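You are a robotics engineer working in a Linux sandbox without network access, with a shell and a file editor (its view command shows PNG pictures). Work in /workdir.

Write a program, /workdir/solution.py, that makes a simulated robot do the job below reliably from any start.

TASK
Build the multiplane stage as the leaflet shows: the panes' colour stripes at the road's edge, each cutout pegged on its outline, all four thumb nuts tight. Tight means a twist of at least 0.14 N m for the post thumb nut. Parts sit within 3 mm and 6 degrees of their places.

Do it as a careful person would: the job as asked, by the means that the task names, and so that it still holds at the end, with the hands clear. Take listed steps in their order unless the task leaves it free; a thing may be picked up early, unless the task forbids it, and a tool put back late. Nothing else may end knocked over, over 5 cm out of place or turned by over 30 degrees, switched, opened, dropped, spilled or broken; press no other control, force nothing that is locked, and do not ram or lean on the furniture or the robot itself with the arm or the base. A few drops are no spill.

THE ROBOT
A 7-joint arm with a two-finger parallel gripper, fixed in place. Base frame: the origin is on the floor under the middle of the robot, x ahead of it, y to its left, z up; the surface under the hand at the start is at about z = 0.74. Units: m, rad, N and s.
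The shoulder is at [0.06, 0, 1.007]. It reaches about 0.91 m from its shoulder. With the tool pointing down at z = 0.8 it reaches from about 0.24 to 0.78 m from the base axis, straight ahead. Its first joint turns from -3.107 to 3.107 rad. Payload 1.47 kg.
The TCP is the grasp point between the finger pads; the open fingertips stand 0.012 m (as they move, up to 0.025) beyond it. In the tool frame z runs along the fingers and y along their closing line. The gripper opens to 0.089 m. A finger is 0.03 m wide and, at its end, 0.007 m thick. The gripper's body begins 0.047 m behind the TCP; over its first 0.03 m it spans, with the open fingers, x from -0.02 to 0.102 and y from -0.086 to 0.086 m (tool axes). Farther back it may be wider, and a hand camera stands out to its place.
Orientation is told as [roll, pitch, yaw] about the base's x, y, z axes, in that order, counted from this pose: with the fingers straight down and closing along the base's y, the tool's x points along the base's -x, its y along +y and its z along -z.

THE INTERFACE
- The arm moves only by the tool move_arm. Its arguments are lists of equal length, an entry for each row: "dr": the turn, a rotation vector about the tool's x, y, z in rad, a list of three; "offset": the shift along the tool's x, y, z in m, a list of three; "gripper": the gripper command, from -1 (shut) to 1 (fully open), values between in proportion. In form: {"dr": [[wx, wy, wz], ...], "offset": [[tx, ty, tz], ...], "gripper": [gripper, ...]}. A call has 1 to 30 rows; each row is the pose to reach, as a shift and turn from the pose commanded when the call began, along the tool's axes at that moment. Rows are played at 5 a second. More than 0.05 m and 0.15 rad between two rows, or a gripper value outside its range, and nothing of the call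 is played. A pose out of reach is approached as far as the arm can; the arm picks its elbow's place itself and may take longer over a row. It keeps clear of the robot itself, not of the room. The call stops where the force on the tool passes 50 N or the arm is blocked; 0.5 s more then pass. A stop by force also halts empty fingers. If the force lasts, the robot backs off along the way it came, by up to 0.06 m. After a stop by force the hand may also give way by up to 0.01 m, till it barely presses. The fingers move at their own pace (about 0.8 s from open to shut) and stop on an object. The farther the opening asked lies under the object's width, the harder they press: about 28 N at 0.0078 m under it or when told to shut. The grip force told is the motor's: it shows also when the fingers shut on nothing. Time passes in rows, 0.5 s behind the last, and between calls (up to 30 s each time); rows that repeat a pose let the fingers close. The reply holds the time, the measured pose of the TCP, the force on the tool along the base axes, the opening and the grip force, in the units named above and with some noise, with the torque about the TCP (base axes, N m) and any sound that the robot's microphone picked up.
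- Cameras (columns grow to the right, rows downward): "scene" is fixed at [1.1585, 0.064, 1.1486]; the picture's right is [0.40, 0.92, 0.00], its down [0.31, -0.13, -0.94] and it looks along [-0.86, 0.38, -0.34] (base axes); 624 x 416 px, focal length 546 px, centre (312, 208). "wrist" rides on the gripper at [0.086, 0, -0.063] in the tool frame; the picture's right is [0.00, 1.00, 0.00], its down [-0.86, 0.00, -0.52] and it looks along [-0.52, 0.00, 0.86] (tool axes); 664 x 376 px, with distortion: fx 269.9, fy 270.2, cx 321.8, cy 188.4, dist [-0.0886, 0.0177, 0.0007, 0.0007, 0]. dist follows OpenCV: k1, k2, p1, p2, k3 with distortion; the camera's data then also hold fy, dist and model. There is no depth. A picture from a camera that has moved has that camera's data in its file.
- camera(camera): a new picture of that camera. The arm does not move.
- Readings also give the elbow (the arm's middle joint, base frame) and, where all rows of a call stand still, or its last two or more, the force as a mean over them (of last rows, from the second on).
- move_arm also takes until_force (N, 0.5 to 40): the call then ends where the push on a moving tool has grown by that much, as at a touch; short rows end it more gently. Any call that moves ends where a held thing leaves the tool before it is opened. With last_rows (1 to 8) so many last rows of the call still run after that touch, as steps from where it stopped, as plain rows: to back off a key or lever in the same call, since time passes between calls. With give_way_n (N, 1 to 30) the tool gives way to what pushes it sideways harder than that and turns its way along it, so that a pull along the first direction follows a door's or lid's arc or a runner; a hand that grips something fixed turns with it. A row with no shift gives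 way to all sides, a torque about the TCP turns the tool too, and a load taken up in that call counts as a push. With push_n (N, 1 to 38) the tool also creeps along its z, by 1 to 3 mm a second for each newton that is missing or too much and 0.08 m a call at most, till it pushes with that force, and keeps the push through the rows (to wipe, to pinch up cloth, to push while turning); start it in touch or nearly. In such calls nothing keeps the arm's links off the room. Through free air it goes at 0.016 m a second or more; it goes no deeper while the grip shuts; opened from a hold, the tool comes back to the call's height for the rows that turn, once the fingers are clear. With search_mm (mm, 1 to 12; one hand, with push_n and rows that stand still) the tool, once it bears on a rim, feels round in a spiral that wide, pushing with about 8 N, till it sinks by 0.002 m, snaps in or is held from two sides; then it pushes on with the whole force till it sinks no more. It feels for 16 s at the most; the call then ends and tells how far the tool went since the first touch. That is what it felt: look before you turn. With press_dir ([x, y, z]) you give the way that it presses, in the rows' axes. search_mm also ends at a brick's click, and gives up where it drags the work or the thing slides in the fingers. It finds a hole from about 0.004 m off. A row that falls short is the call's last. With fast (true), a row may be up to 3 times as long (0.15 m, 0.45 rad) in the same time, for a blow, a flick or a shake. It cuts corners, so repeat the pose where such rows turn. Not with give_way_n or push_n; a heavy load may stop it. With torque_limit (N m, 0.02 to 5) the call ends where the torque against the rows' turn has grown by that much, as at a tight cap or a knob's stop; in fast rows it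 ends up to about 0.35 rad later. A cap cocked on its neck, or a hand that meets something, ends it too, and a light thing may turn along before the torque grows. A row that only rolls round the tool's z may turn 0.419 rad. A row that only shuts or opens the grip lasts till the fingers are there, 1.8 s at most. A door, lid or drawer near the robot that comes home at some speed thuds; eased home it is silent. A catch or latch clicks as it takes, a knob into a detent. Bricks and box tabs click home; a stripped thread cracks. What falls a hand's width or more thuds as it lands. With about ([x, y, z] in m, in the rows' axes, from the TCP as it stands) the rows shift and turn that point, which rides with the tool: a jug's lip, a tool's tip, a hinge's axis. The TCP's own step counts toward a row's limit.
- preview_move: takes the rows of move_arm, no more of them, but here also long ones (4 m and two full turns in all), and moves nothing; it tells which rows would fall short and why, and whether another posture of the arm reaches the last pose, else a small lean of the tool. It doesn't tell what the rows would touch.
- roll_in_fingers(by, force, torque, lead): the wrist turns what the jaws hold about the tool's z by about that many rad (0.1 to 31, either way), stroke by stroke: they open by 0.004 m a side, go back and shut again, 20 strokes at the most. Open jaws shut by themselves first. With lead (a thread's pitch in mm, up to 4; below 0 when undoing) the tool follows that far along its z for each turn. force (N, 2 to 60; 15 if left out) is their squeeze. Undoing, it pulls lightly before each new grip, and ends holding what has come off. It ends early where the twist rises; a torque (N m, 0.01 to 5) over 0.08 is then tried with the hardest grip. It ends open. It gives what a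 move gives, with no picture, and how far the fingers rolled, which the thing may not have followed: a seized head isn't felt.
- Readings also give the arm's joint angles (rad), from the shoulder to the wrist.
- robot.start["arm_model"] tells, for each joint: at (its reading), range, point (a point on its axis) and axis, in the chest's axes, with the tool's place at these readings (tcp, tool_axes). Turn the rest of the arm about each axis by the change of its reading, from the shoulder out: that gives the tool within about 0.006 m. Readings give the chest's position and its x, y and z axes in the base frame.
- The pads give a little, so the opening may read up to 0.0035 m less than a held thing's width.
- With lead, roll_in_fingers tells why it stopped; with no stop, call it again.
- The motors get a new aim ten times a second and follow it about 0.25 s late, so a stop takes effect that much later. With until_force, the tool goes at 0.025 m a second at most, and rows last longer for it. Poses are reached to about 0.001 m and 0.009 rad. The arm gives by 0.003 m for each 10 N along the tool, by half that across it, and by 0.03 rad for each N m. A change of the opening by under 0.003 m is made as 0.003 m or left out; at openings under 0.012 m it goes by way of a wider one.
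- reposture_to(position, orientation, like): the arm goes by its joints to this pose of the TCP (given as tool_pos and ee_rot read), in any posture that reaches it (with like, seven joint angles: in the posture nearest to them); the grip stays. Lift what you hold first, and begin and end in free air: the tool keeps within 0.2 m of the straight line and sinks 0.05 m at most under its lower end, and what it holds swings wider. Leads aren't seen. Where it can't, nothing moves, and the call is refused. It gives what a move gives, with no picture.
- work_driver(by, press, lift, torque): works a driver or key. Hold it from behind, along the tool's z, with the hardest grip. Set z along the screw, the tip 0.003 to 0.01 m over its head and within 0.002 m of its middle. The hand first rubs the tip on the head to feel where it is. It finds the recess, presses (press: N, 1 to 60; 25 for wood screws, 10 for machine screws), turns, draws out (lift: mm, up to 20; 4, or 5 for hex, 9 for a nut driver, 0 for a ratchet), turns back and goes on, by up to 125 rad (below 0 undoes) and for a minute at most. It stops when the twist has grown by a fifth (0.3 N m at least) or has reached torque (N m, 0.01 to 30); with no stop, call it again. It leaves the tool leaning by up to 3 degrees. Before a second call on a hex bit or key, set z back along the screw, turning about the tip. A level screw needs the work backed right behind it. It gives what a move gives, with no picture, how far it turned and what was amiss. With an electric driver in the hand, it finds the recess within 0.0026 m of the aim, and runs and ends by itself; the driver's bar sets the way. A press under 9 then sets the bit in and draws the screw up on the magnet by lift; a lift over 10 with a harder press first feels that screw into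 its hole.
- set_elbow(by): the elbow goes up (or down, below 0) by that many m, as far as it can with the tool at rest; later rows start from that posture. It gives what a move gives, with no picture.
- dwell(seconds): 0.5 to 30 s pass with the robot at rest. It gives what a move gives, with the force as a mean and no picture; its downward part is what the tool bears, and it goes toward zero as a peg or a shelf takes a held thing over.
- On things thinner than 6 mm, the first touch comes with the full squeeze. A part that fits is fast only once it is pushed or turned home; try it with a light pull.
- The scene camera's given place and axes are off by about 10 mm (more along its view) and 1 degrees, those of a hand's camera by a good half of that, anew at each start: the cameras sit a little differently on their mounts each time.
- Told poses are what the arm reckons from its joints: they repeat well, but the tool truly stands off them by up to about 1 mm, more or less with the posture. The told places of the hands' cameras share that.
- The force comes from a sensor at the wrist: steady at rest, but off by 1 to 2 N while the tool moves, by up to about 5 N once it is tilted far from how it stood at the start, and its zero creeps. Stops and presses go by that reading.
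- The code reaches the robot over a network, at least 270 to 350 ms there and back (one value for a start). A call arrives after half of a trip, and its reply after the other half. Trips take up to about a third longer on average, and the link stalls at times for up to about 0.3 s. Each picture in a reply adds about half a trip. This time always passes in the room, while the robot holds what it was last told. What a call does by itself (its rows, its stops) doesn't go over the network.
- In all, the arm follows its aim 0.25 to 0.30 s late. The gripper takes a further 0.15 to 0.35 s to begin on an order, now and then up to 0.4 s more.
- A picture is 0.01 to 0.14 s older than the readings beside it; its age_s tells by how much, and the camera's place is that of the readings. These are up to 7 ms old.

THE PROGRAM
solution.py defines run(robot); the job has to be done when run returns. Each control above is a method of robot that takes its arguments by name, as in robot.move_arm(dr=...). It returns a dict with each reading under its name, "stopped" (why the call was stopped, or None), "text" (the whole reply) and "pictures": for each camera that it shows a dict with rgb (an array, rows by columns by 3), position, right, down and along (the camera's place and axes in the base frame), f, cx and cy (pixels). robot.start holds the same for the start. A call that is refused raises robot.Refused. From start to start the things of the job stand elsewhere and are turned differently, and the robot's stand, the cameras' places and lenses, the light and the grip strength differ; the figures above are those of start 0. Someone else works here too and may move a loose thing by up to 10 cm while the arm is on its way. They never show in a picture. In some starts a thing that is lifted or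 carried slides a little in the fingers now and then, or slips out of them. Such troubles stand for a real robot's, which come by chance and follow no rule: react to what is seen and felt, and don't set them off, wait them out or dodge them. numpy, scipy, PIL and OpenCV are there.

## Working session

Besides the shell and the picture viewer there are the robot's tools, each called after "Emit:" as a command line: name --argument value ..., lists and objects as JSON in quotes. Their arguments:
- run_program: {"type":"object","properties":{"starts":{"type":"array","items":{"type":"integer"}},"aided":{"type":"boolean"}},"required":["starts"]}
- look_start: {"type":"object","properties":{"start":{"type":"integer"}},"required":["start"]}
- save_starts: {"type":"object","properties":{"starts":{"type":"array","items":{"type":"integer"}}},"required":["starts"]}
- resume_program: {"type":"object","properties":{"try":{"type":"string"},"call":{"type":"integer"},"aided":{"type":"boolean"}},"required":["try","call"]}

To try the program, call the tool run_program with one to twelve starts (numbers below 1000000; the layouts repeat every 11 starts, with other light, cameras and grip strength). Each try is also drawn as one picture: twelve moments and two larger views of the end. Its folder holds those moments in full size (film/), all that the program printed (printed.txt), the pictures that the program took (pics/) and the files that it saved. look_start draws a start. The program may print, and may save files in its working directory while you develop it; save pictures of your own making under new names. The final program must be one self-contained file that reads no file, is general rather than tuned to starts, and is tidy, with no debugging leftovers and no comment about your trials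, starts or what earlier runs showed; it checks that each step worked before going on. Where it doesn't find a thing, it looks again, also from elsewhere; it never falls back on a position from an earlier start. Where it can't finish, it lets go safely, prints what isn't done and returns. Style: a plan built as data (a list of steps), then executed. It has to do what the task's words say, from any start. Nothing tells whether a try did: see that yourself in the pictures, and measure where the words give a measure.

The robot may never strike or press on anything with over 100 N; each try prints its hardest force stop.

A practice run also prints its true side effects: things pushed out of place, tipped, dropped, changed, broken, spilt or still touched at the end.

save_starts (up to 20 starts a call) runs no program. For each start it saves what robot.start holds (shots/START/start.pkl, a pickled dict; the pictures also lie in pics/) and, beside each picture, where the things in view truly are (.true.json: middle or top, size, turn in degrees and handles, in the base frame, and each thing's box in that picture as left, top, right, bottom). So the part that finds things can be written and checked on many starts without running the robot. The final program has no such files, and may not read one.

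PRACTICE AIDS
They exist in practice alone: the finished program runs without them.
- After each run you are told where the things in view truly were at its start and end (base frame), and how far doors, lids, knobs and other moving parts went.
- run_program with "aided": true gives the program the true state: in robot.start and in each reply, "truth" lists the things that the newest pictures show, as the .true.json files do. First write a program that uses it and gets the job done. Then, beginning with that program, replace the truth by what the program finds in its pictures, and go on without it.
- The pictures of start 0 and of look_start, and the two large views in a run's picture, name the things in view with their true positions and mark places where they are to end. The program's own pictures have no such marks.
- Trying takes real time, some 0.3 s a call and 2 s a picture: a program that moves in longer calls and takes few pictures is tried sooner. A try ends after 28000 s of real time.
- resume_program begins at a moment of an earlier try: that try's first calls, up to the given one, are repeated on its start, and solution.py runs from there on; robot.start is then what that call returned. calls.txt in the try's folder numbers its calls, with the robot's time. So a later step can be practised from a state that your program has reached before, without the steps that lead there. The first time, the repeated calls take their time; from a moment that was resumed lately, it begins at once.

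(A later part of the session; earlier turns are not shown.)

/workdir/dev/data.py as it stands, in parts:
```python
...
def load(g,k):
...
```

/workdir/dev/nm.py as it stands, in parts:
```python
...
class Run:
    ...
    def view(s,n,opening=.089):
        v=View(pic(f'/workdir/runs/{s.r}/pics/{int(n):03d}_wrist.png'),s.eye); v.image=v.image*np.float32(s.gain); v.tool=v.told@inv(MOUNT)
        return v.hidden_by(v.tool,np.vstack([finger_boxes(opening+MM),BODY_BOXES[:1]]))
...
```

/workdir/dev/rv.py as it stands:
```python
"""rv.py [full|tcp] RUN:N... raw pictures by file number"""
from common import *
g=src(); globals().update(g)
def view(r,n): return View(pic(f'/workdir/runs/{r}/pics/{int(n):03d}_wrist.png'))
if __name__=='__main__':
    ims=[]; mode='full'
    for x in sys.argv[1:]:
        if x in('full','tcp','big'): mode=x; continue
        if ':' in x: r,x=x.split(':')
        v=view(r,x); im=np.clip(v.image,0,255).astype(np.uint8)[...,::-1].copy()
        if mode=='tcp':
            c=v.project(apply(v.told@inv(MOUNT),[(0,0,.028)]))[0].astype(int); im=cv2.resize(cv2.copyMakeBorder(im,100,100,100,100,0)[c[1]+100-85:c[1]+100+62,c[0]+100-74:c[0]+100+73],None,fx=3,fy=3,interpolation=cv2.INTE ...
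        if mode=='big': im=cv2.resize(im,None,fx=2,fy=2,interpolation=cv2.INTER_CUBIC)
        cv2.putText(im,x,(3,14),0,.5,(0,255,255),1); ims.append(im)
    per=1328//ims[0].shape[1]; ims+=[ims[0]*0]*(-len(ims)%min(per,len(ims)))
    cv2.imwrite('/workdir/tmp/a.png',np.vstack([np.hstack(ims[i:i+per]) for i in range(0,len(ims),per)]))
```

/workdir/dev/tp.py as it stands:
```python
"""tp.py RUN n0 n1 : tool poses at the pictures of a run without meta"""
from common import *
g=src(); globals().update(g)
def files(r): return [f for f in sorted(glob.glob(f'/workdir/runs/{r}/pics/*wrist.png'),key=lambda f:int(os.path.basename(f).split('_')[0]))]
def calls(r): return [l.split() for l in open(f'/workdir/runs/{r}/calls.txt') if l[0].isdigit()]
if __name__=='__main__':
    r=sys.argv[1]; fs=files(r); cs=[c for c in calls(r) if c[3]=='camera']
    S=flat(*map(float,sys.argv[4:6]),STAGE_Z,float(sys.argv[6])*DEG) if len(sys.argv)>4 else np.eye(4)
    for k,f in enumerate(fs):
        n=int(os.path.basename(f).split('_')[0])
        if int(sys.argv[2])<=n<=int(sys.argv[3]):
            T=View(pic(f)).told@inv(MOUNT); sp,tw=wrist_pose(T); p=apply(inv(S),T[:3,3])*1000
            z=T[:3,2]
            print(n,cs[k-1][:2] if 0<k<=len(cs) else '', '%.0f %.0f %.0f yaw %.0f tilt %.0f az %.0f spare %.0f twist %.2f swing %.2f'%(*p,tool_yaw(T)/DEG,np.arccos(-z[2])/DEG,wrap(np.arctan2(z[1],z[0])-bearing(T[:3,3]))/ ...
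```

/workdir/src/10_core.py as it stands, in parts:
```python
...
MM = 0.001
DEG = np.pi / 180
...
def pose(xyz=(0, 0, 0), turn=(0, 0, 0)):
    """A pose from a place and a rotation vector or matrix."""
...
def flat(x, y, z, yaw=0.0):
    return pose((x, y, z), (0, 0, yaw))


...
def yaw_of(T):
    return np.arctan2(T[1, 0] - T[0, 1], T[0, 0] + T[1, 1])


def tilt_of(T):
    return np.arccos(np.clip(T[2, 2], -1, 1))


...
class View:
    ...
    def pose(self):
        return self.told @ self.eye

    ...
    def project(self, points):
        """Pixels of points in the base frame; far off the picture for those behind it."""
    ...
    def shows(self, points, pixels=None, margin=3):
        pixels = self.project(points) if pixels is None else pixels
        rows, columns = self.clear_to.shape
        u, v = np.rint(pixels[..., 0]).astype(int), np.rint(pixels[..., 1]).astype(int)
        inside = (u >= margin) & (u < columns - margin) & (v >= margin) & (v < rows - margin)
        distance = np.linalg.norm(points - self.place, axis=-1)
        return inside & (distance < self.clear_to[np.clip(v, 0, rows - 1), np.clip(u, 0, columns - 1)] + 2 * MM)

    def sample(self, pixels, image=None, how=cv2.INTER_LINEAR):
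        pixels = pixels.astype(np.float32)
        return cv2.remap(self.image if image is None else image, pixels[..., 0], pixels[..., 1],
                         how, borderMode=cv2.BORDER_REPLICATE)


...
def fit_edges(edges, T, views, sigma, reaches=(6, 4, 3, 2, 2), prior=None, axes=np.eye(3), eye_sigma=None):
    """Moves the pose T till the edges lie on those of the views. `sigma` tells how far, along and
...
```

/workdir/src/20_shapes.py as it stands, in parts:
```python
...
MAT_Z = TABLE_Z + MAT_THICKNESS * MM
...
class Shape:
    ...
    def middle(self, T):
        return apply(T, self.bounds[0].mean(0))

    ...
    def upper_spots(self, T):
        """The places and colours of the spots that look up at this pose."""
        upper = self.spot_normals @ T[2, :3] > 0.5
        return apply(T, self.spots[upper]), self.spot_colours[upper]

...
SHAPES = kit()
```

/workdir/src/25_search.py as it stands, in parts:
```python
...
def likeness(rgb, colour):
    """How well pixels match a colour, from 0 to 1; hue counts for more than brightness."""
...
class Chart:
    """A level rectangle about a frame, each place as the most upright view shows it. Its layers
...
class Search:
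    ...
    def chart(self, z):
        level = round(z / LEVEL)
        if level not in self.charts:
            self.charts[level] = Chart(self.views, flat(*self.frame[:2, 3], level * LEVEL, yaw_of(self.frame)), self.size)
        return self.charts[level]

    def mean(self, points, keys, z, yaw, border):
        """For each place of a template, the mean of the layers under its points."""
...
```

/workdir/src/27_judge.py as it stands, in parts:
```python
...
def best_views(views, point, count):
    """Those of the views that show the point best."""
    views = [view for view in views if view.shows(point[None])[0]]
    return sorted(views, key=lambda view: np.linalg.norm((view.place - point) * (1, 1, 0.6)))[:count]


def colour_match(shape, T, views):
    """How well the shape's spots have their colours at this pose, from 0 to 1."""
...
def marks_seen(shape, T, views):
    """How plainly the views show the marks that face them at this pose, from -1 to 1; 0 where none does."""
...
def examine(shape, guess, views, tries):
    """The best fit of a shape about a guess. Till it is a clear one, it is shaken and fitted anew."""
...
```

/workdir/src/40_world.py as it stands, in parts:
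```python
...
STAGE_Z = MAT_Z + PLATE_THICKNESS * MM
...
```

View /workdir/tmp/a.png

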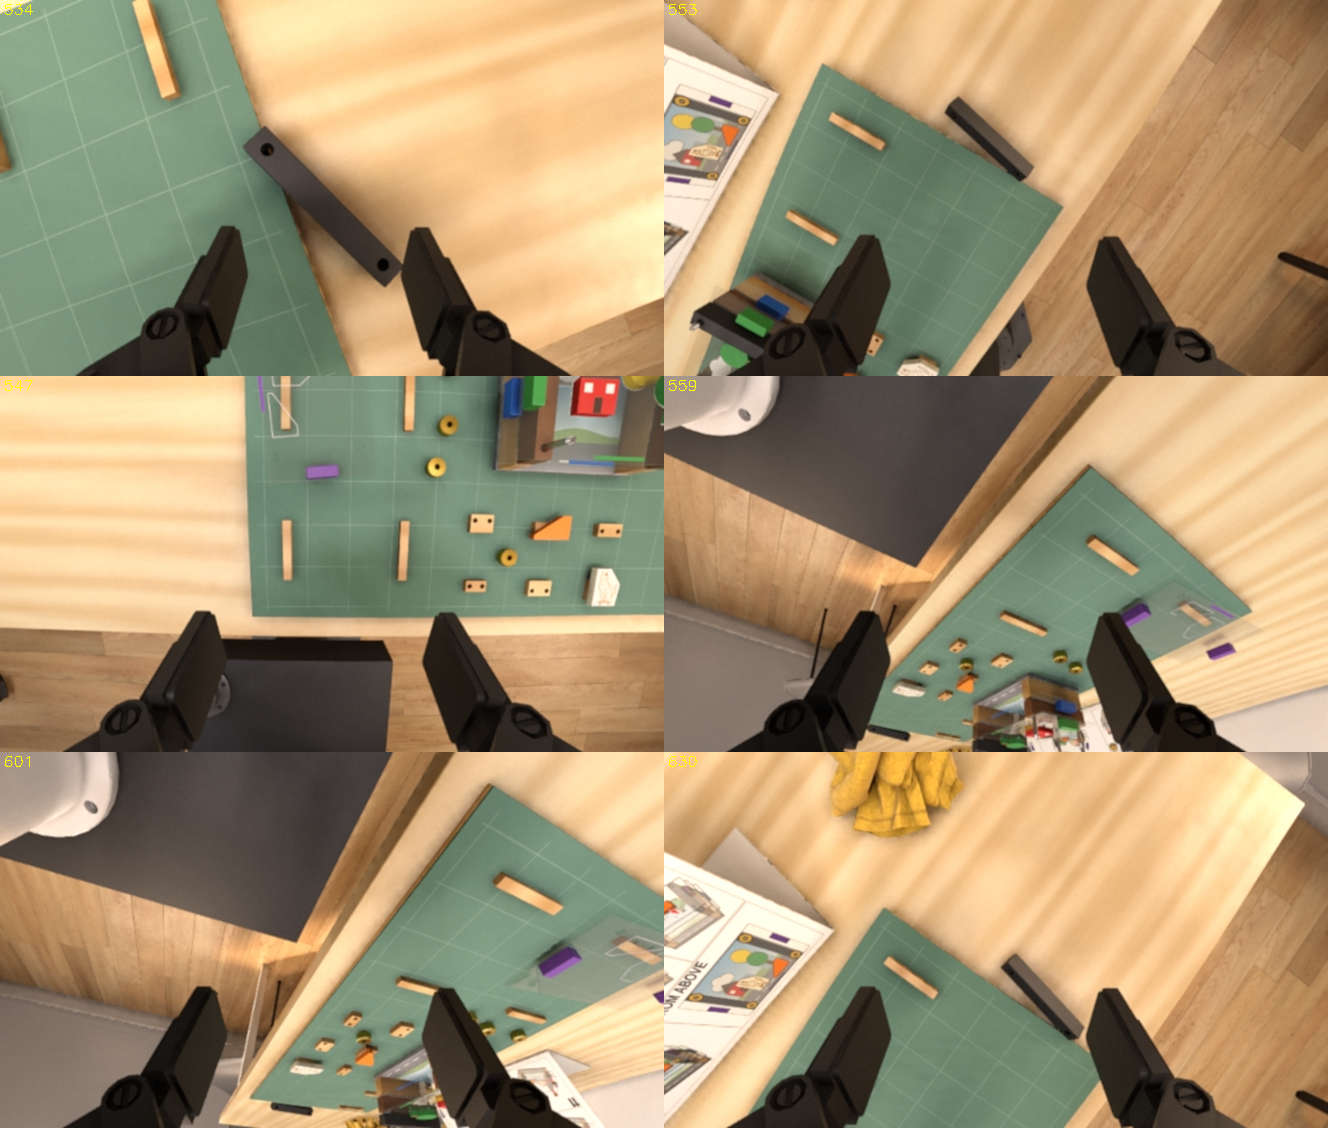

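```bash
cd /workdir/dev; export OMP_NUM_THREADS=1; f(){ python tp.py $1 $2 $3 0 0 0 | sed "s/[][',]//g" | awk '{printf "%s t%d (%s %s %s) y%s tl%s az%s sp%s sw%s\n",$1,$3,$4,$5,$6,$8,$10,$12,$14,$18}'; }; f 028_start1003 0 1600 | awk '{gsub(/\(/,"",$3); if ($3>690 || $4<240) print}' | head -60; echo; f 028_start1002 330 640 | head -64
```

```text
31 t44 763 360 198) y-153 tl30 az-0 sp35 sw0.01
51 t110 790 317 103) y-157 tl20 az0 sp6 sw0.00
56 t116 790 317 103) y-157 tl20 az0 sp6 sw0.00
61 t121 791 315 107) y-157 tl20 az0 sp5 sw0.00
65 t154 788 450 183) y-149 tl40 az-0 sp6 sw0.00
67 t157 780 291 212) y-158 tl20 az-0 sp5 sw0.00
92 t238 76 207 127) y21 tl15 az-65 sp489 sw0.29
99 t249 97 234 125) y-99 tl15 az179 sp385 sw0.00
103 t257 109 202 125) y141 tl15 az64 sp490 sw0.30
253 t579 756 311 147) y-90 tl40 az66 sp6 sw0.72
255 t582 757 309 64) y-90 tl40 az66 sp12 sw0.77
261 t592 750 334 160) y-90 tl40 az64 sp6 sw0.72
466 t974 714 354 146) y-90 tl20 az62 sp6 sw0.34
468 t977 716 353 70) y-90 tl20 az62 sp13 sw0.36
493 t1019 762 359 199) y-153 tl30 az-0 sp37 sw0.00
499 t1049 710 349 122) y89 tl15 az61 sp6 sw0.25
507 t1064 693 379 123) y-30 tl15 az-61 sp7 sw0.25
530 t1178 698 340 145) y-90 tl10 az61 sp7 sw0.16
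532 t1181 711 345 71) y-90 tl10 az61 sp5 sw0.16
538 t1192 693 344 161) y-90 tl10 az63 sp5 sw0.16
551 t1218 99 365 145) y-90 tl0 az32 sp325 sw0.00
553 t1220 99 365 68) y-90 tl0 az56 sp351 sw0.00
573 t1253 762 360 199) y-153 tl30 az0 sp36 sw0.00
618 t1421 788 451 180) y-148 tl40 az-0 sp5 sw0.00
620 t1424 780 291 210) y-158 tl20 az0 sp5 sw0.00
649 t1507 -44 236 145) y-60 tl15 az-173 sp356 sw0.02
652 t1513 -18 207 114) y175 tl15 az64 sp488 sw0.31
665 t1577 79 363 144) y-88 tl0 az-40 sp329 sw0.00
667 t1580 78 363 68) y-88 tl0 az-39 sp354 sw0.00
673 t1590 79 362 150) y-88 tl0 az-1 sp326 sw0.00
714 t1655 763 359 199) y-153 tl30 az0 sp36 sw0.00
720 t1695 79 207 118) y20 tl15 az-66 sp493 sw0.29
724 t1703 101 234 117) y-100 tl15 az179 sp388 sw0.00
728 t1710 113 202 117) y140 tl15 az65 sp494 sw0.30
765 t1831 788 450 181) y-148 tl40 az0 sp5 sw0.00
767 t1834 780 292 210) y-158 tl20 az0 sp5 sw0.00
783 t1893 790 316 104) y-157 tl20 az-0 sp5 sw0.00
787 t1898 791 315 104) y-157 tl20 az-0 sp5 sw0.00
791 t1903 792 315 104) y-157 tl20 az-0 sp5 sw0.00
856 t2044 762 359 198) y-153 tl30 az0 sp36 sw0.00
861 t2081 724 374 107) y-151 tl20 az-0 sp39 sw0.00
865 t2086 724 375 107) y-151 tl20 az-0 sp38 sw0.00
869 t2091 724 375 107) y-151 tl20 az-0 sp38 sw0.00
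883 t2132 788 452 180) y-148 tl40 az-0 sp4 sw0.00
885 t2135 781 292 211) y-158 tl20 az1 sp4 sw0.00
901 t2190 -12 239 170) y171 tl15 az65 sp430 sw0.29
912 t2217 725 376 125) y-150 tl20 az1 sp36 sw0.01
916 t2221 726 376 125) y-151 tl20 az0 sp36 sw0.00
920 t2226 726 376 125) y-151 tl20 az0 sp36 sw0.00
925 t2241 40 223 146) y30 tl10 az-65 sp457 sw0.19
928 t2245 40 223 146) y30 tl10 az-65 sp457 sw0.19
931 t2248 40 223 146) y29 tl10 az-65 sp457 sw0.19
934 t2286 759 328 143) y-108 tl30 az47 sp20 sw0.50
936 t2289 759 328 52) y-108 tl30 az47 sp27 sw0.57
942 t2299 766 347 144) y-107 tl30 az47 sp7 sw0.47
992 t2413 19 201 149) y-0 tl30 az78 sp461 sw0.45
999 t2452 37 204 146) y180 tl28 az83 sp454 sw0.42
1014 t2477 762 360 198) y-153 tl30 az-0 sp35 sw0.00
1056 t2627 764 359 200) y-153 tl30 az0 sp36 sw0.00
1061 t2665 120 202 122) y138 tl15 az65 sp490 sw0.30

330 t766 (803 -130 143) y116 tl20 az-54 sp5 sw0.32
332 t768 (808 -130 60) y116 tl20 az-54 sp9 sw0.34
338 t778 (799 -141 160) y116 tl20 az-54 sp5 sw0.32
341 t785 (551 277 68) y135 tl20 az-75 sp174 sw0.49
353 t803 (554 254 126) y89 tl15 az62 sp183 sw0.34
357 t810 (571 283 127) y-151 tl15 az179 sp57 sw0.00
361 t818 (537 283 127) y-31 tl15 az-62 sp183 sw0.33
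365 t831 (556 272 143) y135 tl0 az145 sp139 sw0.00
367 t834 (555 272 72) y135 tl0 az144 sp154 sw0.00
374 t843 (555 273 161) y135 tl0 az147 sp134 sw0.00
377 t849 (561 385 142) y-135 tl0 az-157 sp74 sw0.00
388 t871 (561 384 143) y-135 tl0 az-169 sp74 sw0.00
390 t874 (725 228 143) y-135 tl0 az-26 sp6 sw0.00
392 t877 (736 232 67) y-135 tl0 az-38 sp7 sw0.00
399 t887 (724 227 146) y-135 tl0 az99 sp6 sw0.00
402 t893 (545 400 128) y-135 tl0 az59 sp82 sw0.00
413 t913 (545 400 143) y-135 tl0 az-13 sp79 sw0.00
415 t928 (378 230 148) y-155 tl13 az40 sp343 sw0.25
417 t930 (379 230 61) y-155 tl13 az41 sp367 sw0.41
424 t940 (380 238 157) y-153 tl14 az41 sp335 sw0.26
427 t946 (776 176 60) y-165 tl10 az1 sp29 sw0.00
438 t967 (785 171 84) y-46 tl15 az-59 sp6 sw0.25
442 t975 (733 165 64) y-166 tl20 az-0 sp110 sw0.00
446 t984 (783 184 83) y74 tl15 az59 sp6 sw0.25
450 t994 (763 156 150) y-153 tl31 az24 sp105 sw0.52
452 t997 (764 157 58) y-154 tl31 az24 sp110 sw0.71
458 t1007 (780 170 157) y-154 tl31 az23 sp84 sw0.44
461 t1011 (664 330 81) y-149 tl10 az1 sp73 sw0.01
468 t1022 (664 331 77) y-149 tl10 az1 sp75 sw0.00
475 t1033 (664 331 146) y-149 tl10 az1 sp64 sw0.00
478 t1038 (598 178 149) y-46 tl30 az121 sp64 sw0.38
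480 t1040 (597 179 64) y-46 tl30 az121 sp79 sw0.39
486 t1050 (582 192 157) y-46 tl30 az119 sp76 sw0.39
490 t1056 (616 373 86) y-45 tl31 az101 sp15 sw0.49
496 t1068 (616 374 146) y-45 tl30 az102 sp6 sw0.49
498 t1072 (611 124 143) y-135 tl0 az-95 sp140 sw0.00
500 t1075 (611 124 70) y-135 tl0 az-106 sp155 sw0.00
506 t1084 (611 123 159) y-135 tl0 az-97 sp135 sw0.00
509 t1089 (667 280 141) y-135 tl0 az143 sp40 sw0.00
518 t1104 (665 280 143) y-135 tl0 az-126 sp41 sw0.00
520 t1110 (846 -41 145) y-145 tl30 az38 sp19 sw0.45
522 t1113 (846 -41 52) y-145 tl30 az38 sp25 sw0.53
528 t1124 (860 -30 153) y-145 tl30 az38 sp6 sw0.42
533 t1133 (546 205 64) y136 tl30 az-67 sp231 sw0.84
544 t1150 (582 146 131) y77 tl15 az61 sp196 sw0.34
549 t1157 (605 171 131) y-163 tl15 az179 sp70 sw0.00
553 t1165 (571 179 132) y-42 tl15 az-62 sp195 sw0.34
556 t1185 (599 112 148) y-55 tl40 az112 sp81 sw0.53
558 t1188 (598 112 52) y-56 tl40 az111 sp94 sw0.55
564 t1198 (585 133 150) y-56 tl40 az109 sp97 sw0.55
569 t1209 (597 186 109) y135 tl51 az115 sp39 sw0.62
579 t1225 (575 184 179) y81 tl15 az60 sp177 sw0.30
581 t1230 (596 210 179) y-158 tl15 az179 sp52 sw0.00
583 t1236 (563 215 179) y-39 tl15 az-62 sp176 sw0.30
585 t1248 (598 317 211) y-135 tl20 az15 sp147 sw0.15
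587 t1251 (408 508 211) y-135 tl20 az-10 sp157 sw0.11
589 t1254 (295 409 211) y-135 tl20 az-15 sp287 sw0.17
591 t1257 (457 246 211) y-135 tl20 az14 sp292 sw0.16
593 t1260 (612 91 211) y-135 tl20 az35 sp195 sw0.33
595 t1263 (768 -65 211) y-135 tl20 az50 sp37 sw0.32
597 t1267 (804 111 212) y-135 tl20 az37 sp11 sw0.24
601 t1304 (10 520 117) y34 tl15 az-62 sp217 sw0.36
605 t1311 (25 550 117) y-86 tl15 az180 sp92 sw0.00
609 t1319 (44 522 117) y154 tl15 az63 sp216 sw0.36
```

```bash
cd /workdir/dev; export OMP_NUM_THREADS=1; python rv.py full 028_start1002:522 528 533 549 558 564 569 581; cp ../tmp/a.png ../tmp/b.png; python rv.py full 028_start1003:31 51 65 783 934 936 942 865
```

```text
(no output)
```

View /workdir/tmp/b.png

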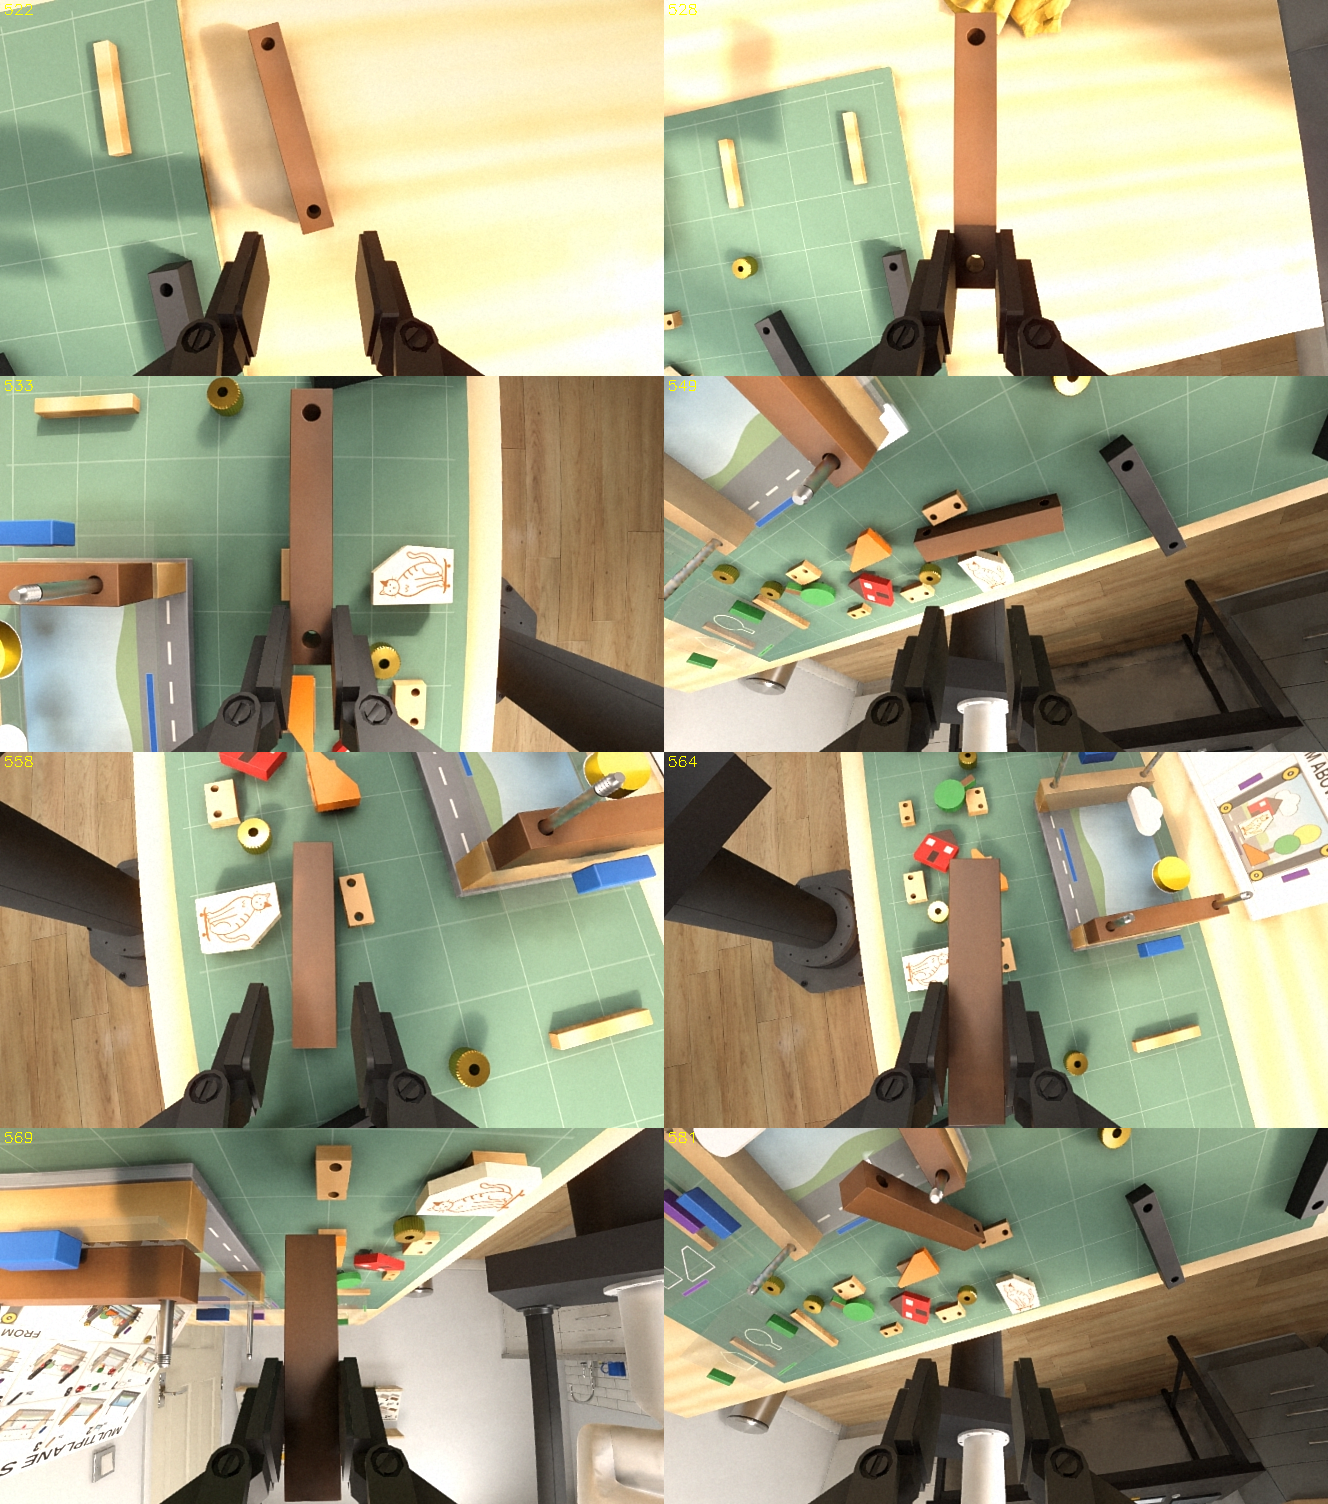

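View /workdir/tmp/a.png

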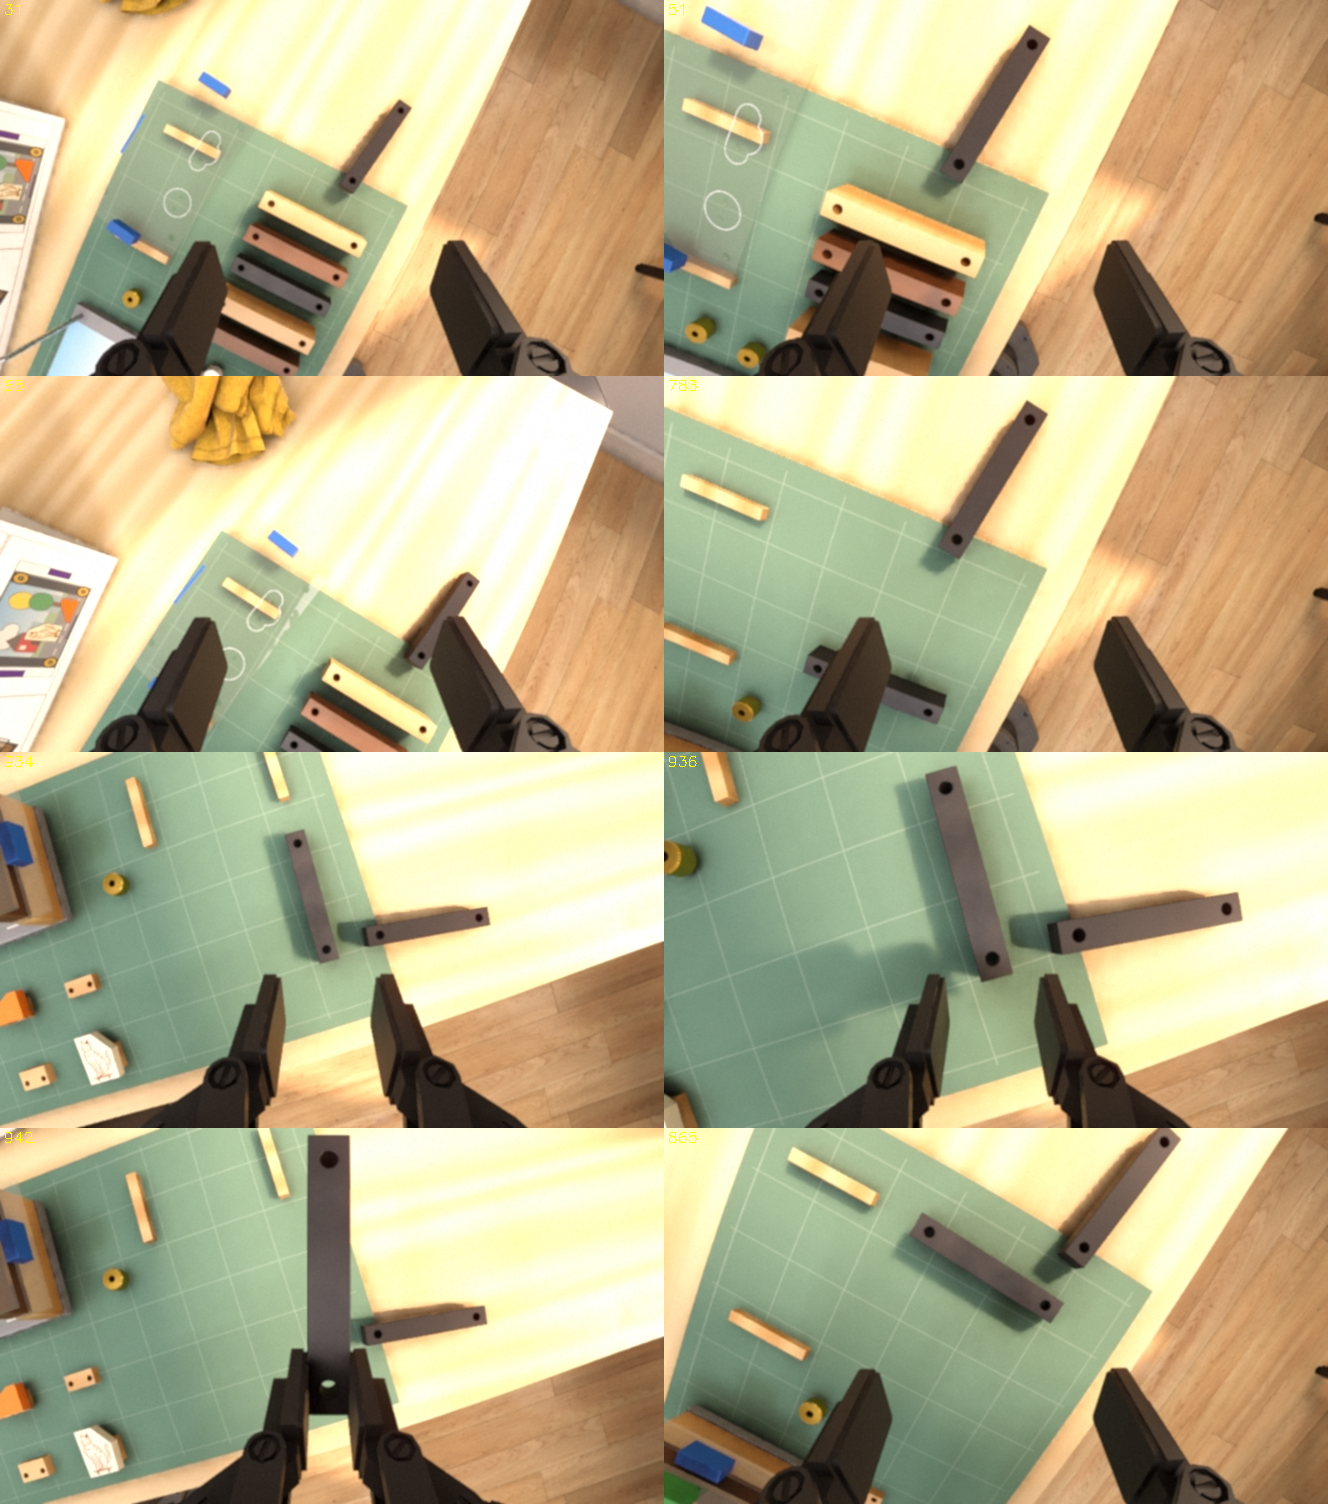

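```bash
cd /workdir/dev; export OMP_NUM_THREADS=1; cat > e5.py <<'EOF'
from nm import *
sh=SHAPES['low riser']
def show(R,T,ns):
    for n in ns:
        v=R.view(n); f=examine(sh,T,[v],12); p,c=sh.upper_spots(f.T); px=v.project(p); rgb=v.sample(px[None])[0]
        print(n,'merit %.2f score %.2f colour %.2f marks %.2f'%(f.merit,f.score,colour_match(sh,f.T,[v]),marks_seen(sh,f.T,[v])),'rgb',np.median(rgb[c=='black'],0).round(),'hole',np.median(rgb[c=='hole'],0).round() if (c=='hole').any() else '',sh.middle(f.T),'tilt %.0f'%(tilt_of(f.T)/DEG))
def matcol(R):
    vs=[R.view(n) for n in R.ns[6:13]]; chart=Chart(vs,R.stage@flat(0,-0.065,MAT_Z-STAGE_Z),(0.66,0.27)); return np.median(chart.colours[chart.shown],axis=0).round()
R=Run('028_start1003',(.45,.52,0)); print(R.score,R.gain,matcol(R))
show(R,flat(.862,.346,.763,-98*DEG),(31,51,65,783,934,936,865))
show(R,flat(.675,.37,.767,0),(29,31,466,468))
R=Run('028_start1000',(.35,.52,0)); print(R.score,R.gain,matcol(R))
show(R,flat(.741,.399,.764,-154*DEG),(31,532,534))
for s in (1,-1): show(R,flat(.742,.398,.753,168*DEG)@pose(turn=(0,s*.7,0))@flat(0,0,.009),(553,630,632))
EOF
python e5.py
```

```text
0.7598870268852216 0.8534370064735413 [105. 124. 104.]
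31 merit 0.28 score 0.68 colour 0.12 marks 0.99 rgb [88. 72. 64.] hole [21.  7.  3.] [0.8638 0.3447 0.7464] tilt 0
51 merit 0.32 score 0.69 colour 0.15 marks 0.99 rgb [83. 69. 62.] hole [21. 11.  7.] [0.8625 0.3449 0.7515] tilt 0
65 merit 0.00 score 0.00 colour 0.19 marks 0.90 rgb [94. 78. 70.] hole [38. 23. 19.] [0.862 0.346 0.754] tilt 0
783 merit 0.33 score 0.69 colour 0.16 marks 0.99 rgb [82. 68. 61.] hole [21. 10.  7.] [0.8625 0.3452 0.7515] tilt 0
934 merit 0.30 score 0.65 colour 0.15 marks 0.99 rgb [94. 77. 69.] hole [26. 12.  8.] [0.8651 0.3448 0.7492] tilt 0
936 merit 0.26 score 0.72 colour 0.12 marks 0.99 rgb [103.  86.  76.] hole [22.  9.  7.] [0.8634 0.3448 0.7528] tilt 5
865 merit 0.28 score 0.72 colour 0.10 marks 0.99 rgb [102.  84.  74.] hole [19.  6.  4.] [0.8662 0.3423 0.7461] tilt 0
29 merit 0.49 score 0.70 colour 0.34 marks 0.99 rgb [78. 70. 65.] hole [9. 6. 5.] [0.6761 0.3693 0.7551] tilt 2
31 merit 0.70 score 0.74 colour 0.62 marks 0.99 rgb [91. 83. 81.] hole [8. 5. 3.] [0.6762 0.3693 0.7581] tilt 2
466 merit 0.33 score 0.44 colour 0.54 marks 0.05 rgb [84. 76. 74.] hole [26. 24. 19.] [0.6758 0.3693 0.756 ] tilt 0
468 merit 0.35 score 0.42 colour 0.58 marks 0.52 rgb [84. 77. 75.] hole [23. 21. 17.] [0.676  0.3688 0.7573] tilt 0
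0.7992864799961872 0.9329346418380737 [105. 125. 104.]Traceback (most recent call last):
  File "/workdir/dev/e5.py", line 13, in <module>
    show(R,flat(.741,.399,.764,-154*DEG),(31,532,534))
    ~~~~^^^^^^^^^^^^^^^^^^^^^^^^^^^^^^^^^^^^^^^^^^^^^^
  File "/workdir/dev/e5.py", line 5, in show
    v=R.view(n); f=examine(sh,T,[v],12); p,c=sh.upper_spots(f.T); px=v.project(p); rgb=v.sample(px[None])[0]
  File "/workdir/dev/nm.py", line 16, in view
    v=View(pic(f'/workdir/runs/{s.r}/pics/{int(n):03d}_wrist.png'),s.eye); v.image=v.image*np.float32(s.gain); v.tool=v.told@inv(MOUNT)
           ~~~^^^^^^^^^^^^^^^^^^^^^^^^^^^^^^^^^^^^^^^^^^^^^^^^^^^^
  File "/workdir/dev/common.py", line 14, in pic
    p=json.load(open(f[:-4]+'.json')); p['rgb']=cv2.imread(f)[...,::-1].copy(); return p
                ~~~~^^^^^^^^^^^^^^^^
FileNotFoundError: [Errno 2] No such file or directory: '/workdir/runs/028_start1000/pics/031_wrist.json'
```

```bash
cd /workdir/dev; export OMP_NUM_THREADS=1; ls ../runs | cut -d_ -f1 | uniq -c | tr '\n' ' '; cat > t_col.py <<'EOF'
from nm import *
import re as _re
lay={}
for d in sorted(glob.glob('/workdir/runs/027_*')):
    s=int(d.split('start')[1]); ms=pickle.load(open(d+'/meta.pkl','rb')); m=[m for m in ms if len(m['parts'])==19]
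    if m: lay[s%11]=(m[0]['stage'],m[0]['parts'])
pickle.dump(lay,open('../tmp/lay.pkl','wb'))
out=[]
for d in sorted(glob.glob('/workdir/runs/02[1-8]_*')+glob.glob('/workdir/runs/016_*')):
    s=int(d.split('start')[1]); r=os.path.basename(d); S,parts=lay[s%11]
    if len(glob.glob(d+'/pics/*wrist.png'))<14: continue
    R=Run(r,(*S[:2,3],yaw_of(S)/DEG)); 
    if R.score<.6: print('skip',r,R.score); continue
    R.gain=1; vs=[R.view(n) for n in R.ns[6:13]]
    chart=Chart(vs,R.stage@flat(0,-0.065,MAT_Z-STAGE_Z),(0.66,0.27)); mat=np.median(chart.colours[chart.shown],axis=0)
    rec=[]
    for name,T,_ in parts:
        sh=SHAPES[name]; near=best_views(vs,T[:3,3],3)
        if not near: continue
        f=fit_edges(sh.edges,T,near,(3*MM,)*3+(.03,)*3,(5,4,3,2,2))
        p,c=sh.upper_spots(f.T); rgb=[];cs=[]
        for v in near:
            px=v.project(p); ok=v.shows(p,px); rgb.append(v.sample(px[None])[0][ok]); cs.append(c[ok])
        rec.append((name,f.score,np.vstack(rgb),np.concatenate(cs)))
    out.append((r,mat,rec))
pickle.dump(out,open('../tmp/col.pkl','wb')); print(len(out))
EOF
time python t_col.py
```

```text
      1 002       1 003       1 004       1 005       1 006       1 007      11 008      11 009       2 010       1 011       1 012       4 013      11 014      11 015      11 016       3 019       4 020      11 021      11 022       5 026      12 027      12 028 62
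real	4m1.911s
user	3m41.808s
sys	0m2.680s
```

```bash
cd /workdir/dev; export OMP_NUM_THREADS=1; cat > t_col2.py <<'EOF'
from nm import *
out=pickle.load(open('../tmp/col.pkl','rb'))
M=np.array([m for _,m,_ in out]); N=M/M.sum(1,keepdims=True)*334; print('mat',N.mean(0),N.std(0),N.min(0),N.max(0), M.sum(1).min(),M.sum(1).max())
ref=N.mean(0)
def gain(m,k): return (334/m.sum())*(ref/(m/m.sum()*334))**k
for name in sorted({r[0] for _,_,rec in out for r in rec}):
    line='%-13s'%name
    for k in (0,.6,1):
        ms=np.array([np.mean(np.concatenate([likeness(rgb[cs==c]*gain(m,k),c) for c in set(cs)])) for _,m,rec in out for n,s,rgb,cs in rec if n==name and s>.45 and len(rgb)>3])
        line+=' | n%3d min %.2f p5 %.2f med %.2f'%(len(ms),ms.min(),np.percentile(ms,5),np.median(ms))
    print(line)
for c in ('black','brown','wood'):
    for k in (0,1):
        X=np.array([np.median(rgb[cs==c],0)*gain(m,k) for _,m,rec in out for n,s,rgb,cs in rec if s>.45 and n.endswith('riser') and (cs==c).sum()>3])
        L=np.log(X+20); b=L.mean(1); H=L-b[:,None]
        print(c,k,np.median(X,0).round(),'bright',np.exp(np.percentile(b,[0,5,50,95,100])).round()-20,'r-b',np.percentile(H[:,0]-H[:,2],[0,5,50,95,100]).round(2),'g',np.percentile(H[:,1],[0,50,100]).round(3))
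EOF
python t_col2.py
```

```text
mat [ 99.3066 125.7942 108.8993] [3.7045 1.3452 3.3658] [ 92.518  123.0114 102.074 ] [108.7595 129.3786 116.9608] 275.4699 433.0235
blue pane     | n 62 min 0.56 p5 0.62 med 0.80 | n 62 min 0.53 p5 0.64 med 0.81 | n 62 min 0.51 p5 0.66 med 0.81
cat           | n 62 min 0.54 p5 0.64 med 0.85 | n 62 min 0.37 p5 0.64 med 0.87 | n 62 min 0.22 p5 0.53 med 0.86
cloud         | n 62 min 0.71 p5 0.76 med 0.93 | n 62 min 0.54 p5 0.68 med 0.95 | n 62 min 0.33 p5 0.50 med 0.91
green pane    | n 62 min 0.55 p5 0.58 med 0.69 | n 62 min 0.62 p5 0.64 med 0.71 | n 62 min 0.56 p5 0.66 med 0.71
house         | n 62 min 0.49 p5 0.53 med 0.62 | n 62 min 0.52 p5 0.54 med 0.62 | n 62 min 0.48 p5 0.55 med 0.62
low riser     | n124 min 0.10 p5 0.35 med 0.61 | n124 min 0.17 p5 0.45 med 0.64 | n124 min 0.25 p5 0.46 med 0.64
medium riser  | n124 min 0.15 p5 0.50 med 0.68 | n124 min 0.23 p5 0.54 med 0.70 | n124 min 0.30 p5 0.54 med 0.70
purple pane   | n 62 min 0.56 p5 0.61 med 0.70 | n 62 min 0.60 p5 0.64 med 0.73 | n 62 min 0.61 p5 0.63 med 0.73
ramp          | n 62 min 0.53 p5 0.68 med 0.92 | n 62 min 0.45 p5 0.66 med 0.92 | n 62 min 0.40 p5 0.65 med 0.92
sun           | n 62 min 0.37 p5 0.48 med 0.77 | n 62 min 0.31 p5 0.58 med 0.77 | n 62 min 0.23 p5 0.54 med 0.78
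tall riser    | n124 min 0.18 p5 0.43 med 0.68 | n124 min 0.16 p5 0.39 med 0.69 | n124 min 0.11 p5 0.34 med 0.70
thumb nut     | n248 min 0.39 p5 0.46 med 0.64 | n248 min 0.39 p5 0.46 med 0.64 | n248 min 0.36 p5 0.47 med 0.64
tree          | n 62 min 0.57 p5 0.72 med 0.87 | n 62 min 0.62 p5 0.71 med 0.91 | n 62 min 0.60 p5 0.67 med 0.92
black 0 [79. 78. 76.] bright [ 45.  50.  78. 105. 131.] r-b [-0.08 -0.04  0.04  0.15  0.27] g [-0.027 -0.005  0.02 ]
black 1 [80. 77. 76.] bright [ 45.  50.  78. 105. 131.] r-b [-0.1  -0.01  0.04  0.11  0.19] g [-0.029 -0.006  0.029]
brown 0 [144. 108.  82.] bright [ 86.  96. 109. 124. 152.] r-b [0.24 0.35 0.47 0.62 0.8 ] g [-0.053 -0.015  0.033]
brown 1 [145. 108.  82.] bright [ 86.  96. 109. 124. 152.] r-b [0.25 0.36 0.48 0.59 0.72] g [-0.046 -0.013  0.038]
wood 0 [220. 186. 137.] bright [148. 157. 179. 202. 253.] r-b [0.03 0.26 0.43 0.53 0.59] g [0.01  0.036 0.092]
wood 1 [221. 186. 138.] bright [148. 157. 179. 202. 254.] r-b [-0.02  0.24  0.44  0.5   0.56] g [0.011 0.032 0.104]
```

```bash
cd /workdir; for f in runs/0{16,19,20,21,22,26,27}_*/log.txt; do s=${f#*start}; s=${s%/*}; awk -v s=$s -v L=$((s%11)) '/TAKE .*riser/{t=($0~/ sk| ro/)?$0:""; g=""} t&&/gripped/&&!g{g=$4" "} t&&/(TROUBLE|PUT DOWN|INSERT)/{sub(/^ *[0-9]+ p[0-9]+ TAKE /,"",t); r=$0; sub(/^ *[0-9]+ p[0-9]+ /,"",r); printf "L%d s%s %s | %s%s\n",L,s,t,g,substr(r,1,r~/TROUBLE/?50:8); t=""}' $f; done | sort -V | sed 's/ riser//g; s/TROUBLE the//' | cut -c1-150
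```

```text
L1 s67 medium <429.5 -24.8 5.4 y5.3 t0.0> g0,-48/0 f0 l30 d16 sk-15 | 0.018 PUT DOWN
L1 s67 tall <430.5 -196.3 10.6 y-141.6 t0.0> g0,0/0 f0 l10 d16 sk15 | 0.018 PUT DOWN
L1 s67 tall <430.5 -197.0 11.4 y38.5 t0.0> g0,0/0 f1 l10 d16 sk15 | 0.018 PUT DOWN
L1 s78 medium <428.7 -24.0 5.6 y5.7 t0.0> g0,-48/0 f0 l30 d16 sk-15 | 0.0179  medium slipped out of the finger
L1 s78 medium <438.7 -34.9 5.0 y3.6 t0.0> g0,-36/0 f0 l30 d16 sk-15 | 0.0179 PUT DOWN
L1 s78 tall <430.0 -196.4 11.6 y38.3 t0.0> g0,0/0 f1 l10 d16 sk15 | 0.0179 PUT DOWN
L1 s89 medium <428.6 -23.6 6.0 y5.9 t0.0> g0,-48/0 f0 l30 d16 sk-15 | 0.018 PUT DOWN
L1 s89 tall <430.4 -196.3 10.8 y38.4 t0.0> g0,0/0 f1 l10 d16 sk15 | 0.018 PUT DOWN
L1 s111 medium <429.2 -25.0 6.2 y5.5 t0.0> g0,-48/0 f0 l30 d16 sk-15 | 0.0181 PUT DOWN
L1 s111 tall <430.1 -197.1 12.0 y38.3 t0.0> g0,0/0 f1 l10 d16 sk15 | 0.0181 PUT DOWN
L5 s71 low <453.3 -125.3 -1.2 y29.4 t0.0> g0,0/0 f1 l40 d16 sk45 ro-10 | 0.0192 PUT DOWN
L5 s82 low <452.2 -125.0 -0.4 y29.5 t0.0> g0,0/0 f1 l40 d16 sk45 ro-10 | 0.0192 PUT DOWN
L5 s93 low <452.6 -124.5 -0.6 y29.4 t0.0> g0,0/0 f1 l40 d16 sk45 ro-10 | 0.0187 PUT DOWN
L5 s104 low <452.8 -124.3 -0.8 y29.6 t0.0> g0,0/0 f1 l40 d16 sk45 ro-10 | 0.0192 PUT DOWN
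L6 s72 low <384.4 -146.6 5.5 y41.9 t9.7> g0,36/0 f1 l30 d16 sk30 | 0.018 PUT DOWN
L6 s83 low <383.5 -146.8 7.0 y42.0 t9.7> g0,0/0 f1 l30 d16 sk30 | 0.0182 PUT DOWN
L6 s94 low <384.2 -147.9 7.2 y41.8 t10.6> g0,24/0 f1 l30 d16 sk45 | 0.0178 PUT DOWN
L6 s105 low <383.6 -147.0 6.4 y41.9 t10.4> g0,24/0 f1 l30 d16 sk45 | 0.018 PUT DOWN
L7 s73 tall <451.1 -158.8 10.3 y18.8 t0.0> g0,0/0 f0 l30 d13 sk-45 | 0.0192 PUT DOWN
L7 s84 low <224.3 -149.6 9.5 y0.5 t0.0> g0,48/0 f1 l40 d13 sk45 ro-20 | 0  low was not gripped as meant
L7 s84 medium <260.7 -149.4 15.5 y-0.1 t0.0> g0,12/0 f0 l10 d13 ro-20 | 0.0188 PUT DOWN
L7 s84 tall <451.1 -159.0 12.4 y18.7 t0.0> g0,0/0 f0 l30 d13 sk-45 | 0.0196 PUT DOWN
L7 s95 tall <450.8 -158.9 11.3 y18.9 t0.0> g0,0/0 f0 l30 d13 sk-45 | 0.0184 PUT DOWN
L7 s106 tall <451.0 -159.3 11.2 y18.9 t0.0> g0,0/0 f0 l30 d13 sk-45 | 0.0216  tall was not gripped as meant
L7 s106 tall <460.6 -156.5 12.4 y173.5 t2.6> g0,36/0 f1 l30 d16 sk-15 | 0.018 PUT DOWN
L8 s85 tall <455.0 -138.1 11.1 y167.2 t0.0> g0,12/0 f1 l30 d16 sk-15 | 0.018 PUT DOWN
L8 s96 tall <455.1 -138.0 11.1 y167.0 t0.0> g0,12/0 f1 l30 d16 sk-15 | 0.018 PUT DOWN
L8 s107 tall <455.3 -138.3 10.9 y167.1 t0.0> g0,12/0 f1 l30 d16 sk-15 | 0.0179 PUT DOWN
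L9 s75 tall <386.8 -102.5 17.7 y70.1 t7.6> g0,48/0 f1 l30 d16 sk30 | 0.0178 PUT DOWN
L9 s86 tall <386.8 -101.8 18.0 y70.1 t7.3> g0,48/0 f1 l30 d16 sk30 | 0.0179 PUT DOWN
L9 s97 tall <386.6 -102.5 18.1 y70.0 t7.4> g0,48/0 f1 l30 d16 sk30 | 0.0179 PUT DOWN
L9 s108 tall <386.6 -102.6 18.2 y70.0 t7.1> g0,48/0 f1 l30 d16 sk30 | 0.0179  tall slipped out of the fingers
L10 s76 low <392.4 -120.5 5.0 y25.3 t10.4> g0,0/0 f0 l40 d13 sk-45 | 0.0187  low slipped out of the fingers
L10 s76 low <392.5 -118.8 5.0 y25.6 t10.4> g0,0/0 f0 l40 d13 sk-45 | 0.0196 PUT DOWN
L10 s87 low <392.2 -120.3 4.5 y25.4 t9.2> g0,-36/0 f0 l40 d16 sk-45 | 0.0183 PUT DOWN
L10 s98 low <391.8 -120.0 4.6 y25.5 t10.6> g0,0/0 f0 l40 d13 sk-45 | 0.0192 PUT DOWN
L10 s109 low <379.1 -89.3 -1.0 y0.0 t0.0> g0,-48/0 f0 l20 d13 sk-45 ro-20 | 0  low was not gripped as meant
L10 s109 low <379.1 -90.9 1.3 y0.0 t3.0> g0,-12/0 f0 l30 d13 sk-30 ro-10 | 0  low was not gripped as meant
L10 s109 low <379.6 -115.2 -1.0 y-179.9 t0.0> g0,36/0 f1 l20 d13 sk-45 ro-20 | 0  low was not gripped as meant
L10 s109 low <379.9 -69.8 1.4 y179.7 t3.2> g0,-12/0 f1 l30 d13 sk-30 ro-10 | 0  low was not gripped as meant
L10 s109 low <380.0 -85.6 -1.1 y0.4 t0.0> g0,0/0 f0 l30 d13 sk-45 ro-20 | 0  low was not gripped as meant
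L10 s109 low <380.9 -72.0 -1.1 y-0.7 t0.0> g0,-24/0 f0 l30 d13 sk-45 ro-20 | 0  low was not gripped as meant
L10 s109 low <381.9 -91.7 -0.8 y179.8 t0.0> g0,12/0 f1 l30 d13 sk-30 ro-10 | 0  low was not gripped as meant
L10 s109 low <383.4 -117.6 -1.1 y-4.2 t0.0> g0,24/0 f0 l30 d13 sk-30 ro-10 | 0  low was not gripped as meant
L10 s109 low <392.2 -120.4 4.6 y25.4 t10.8> g0,0/0 f0 l40 d13 sk-45 | 0.0188  low slipped out of the fingers
```

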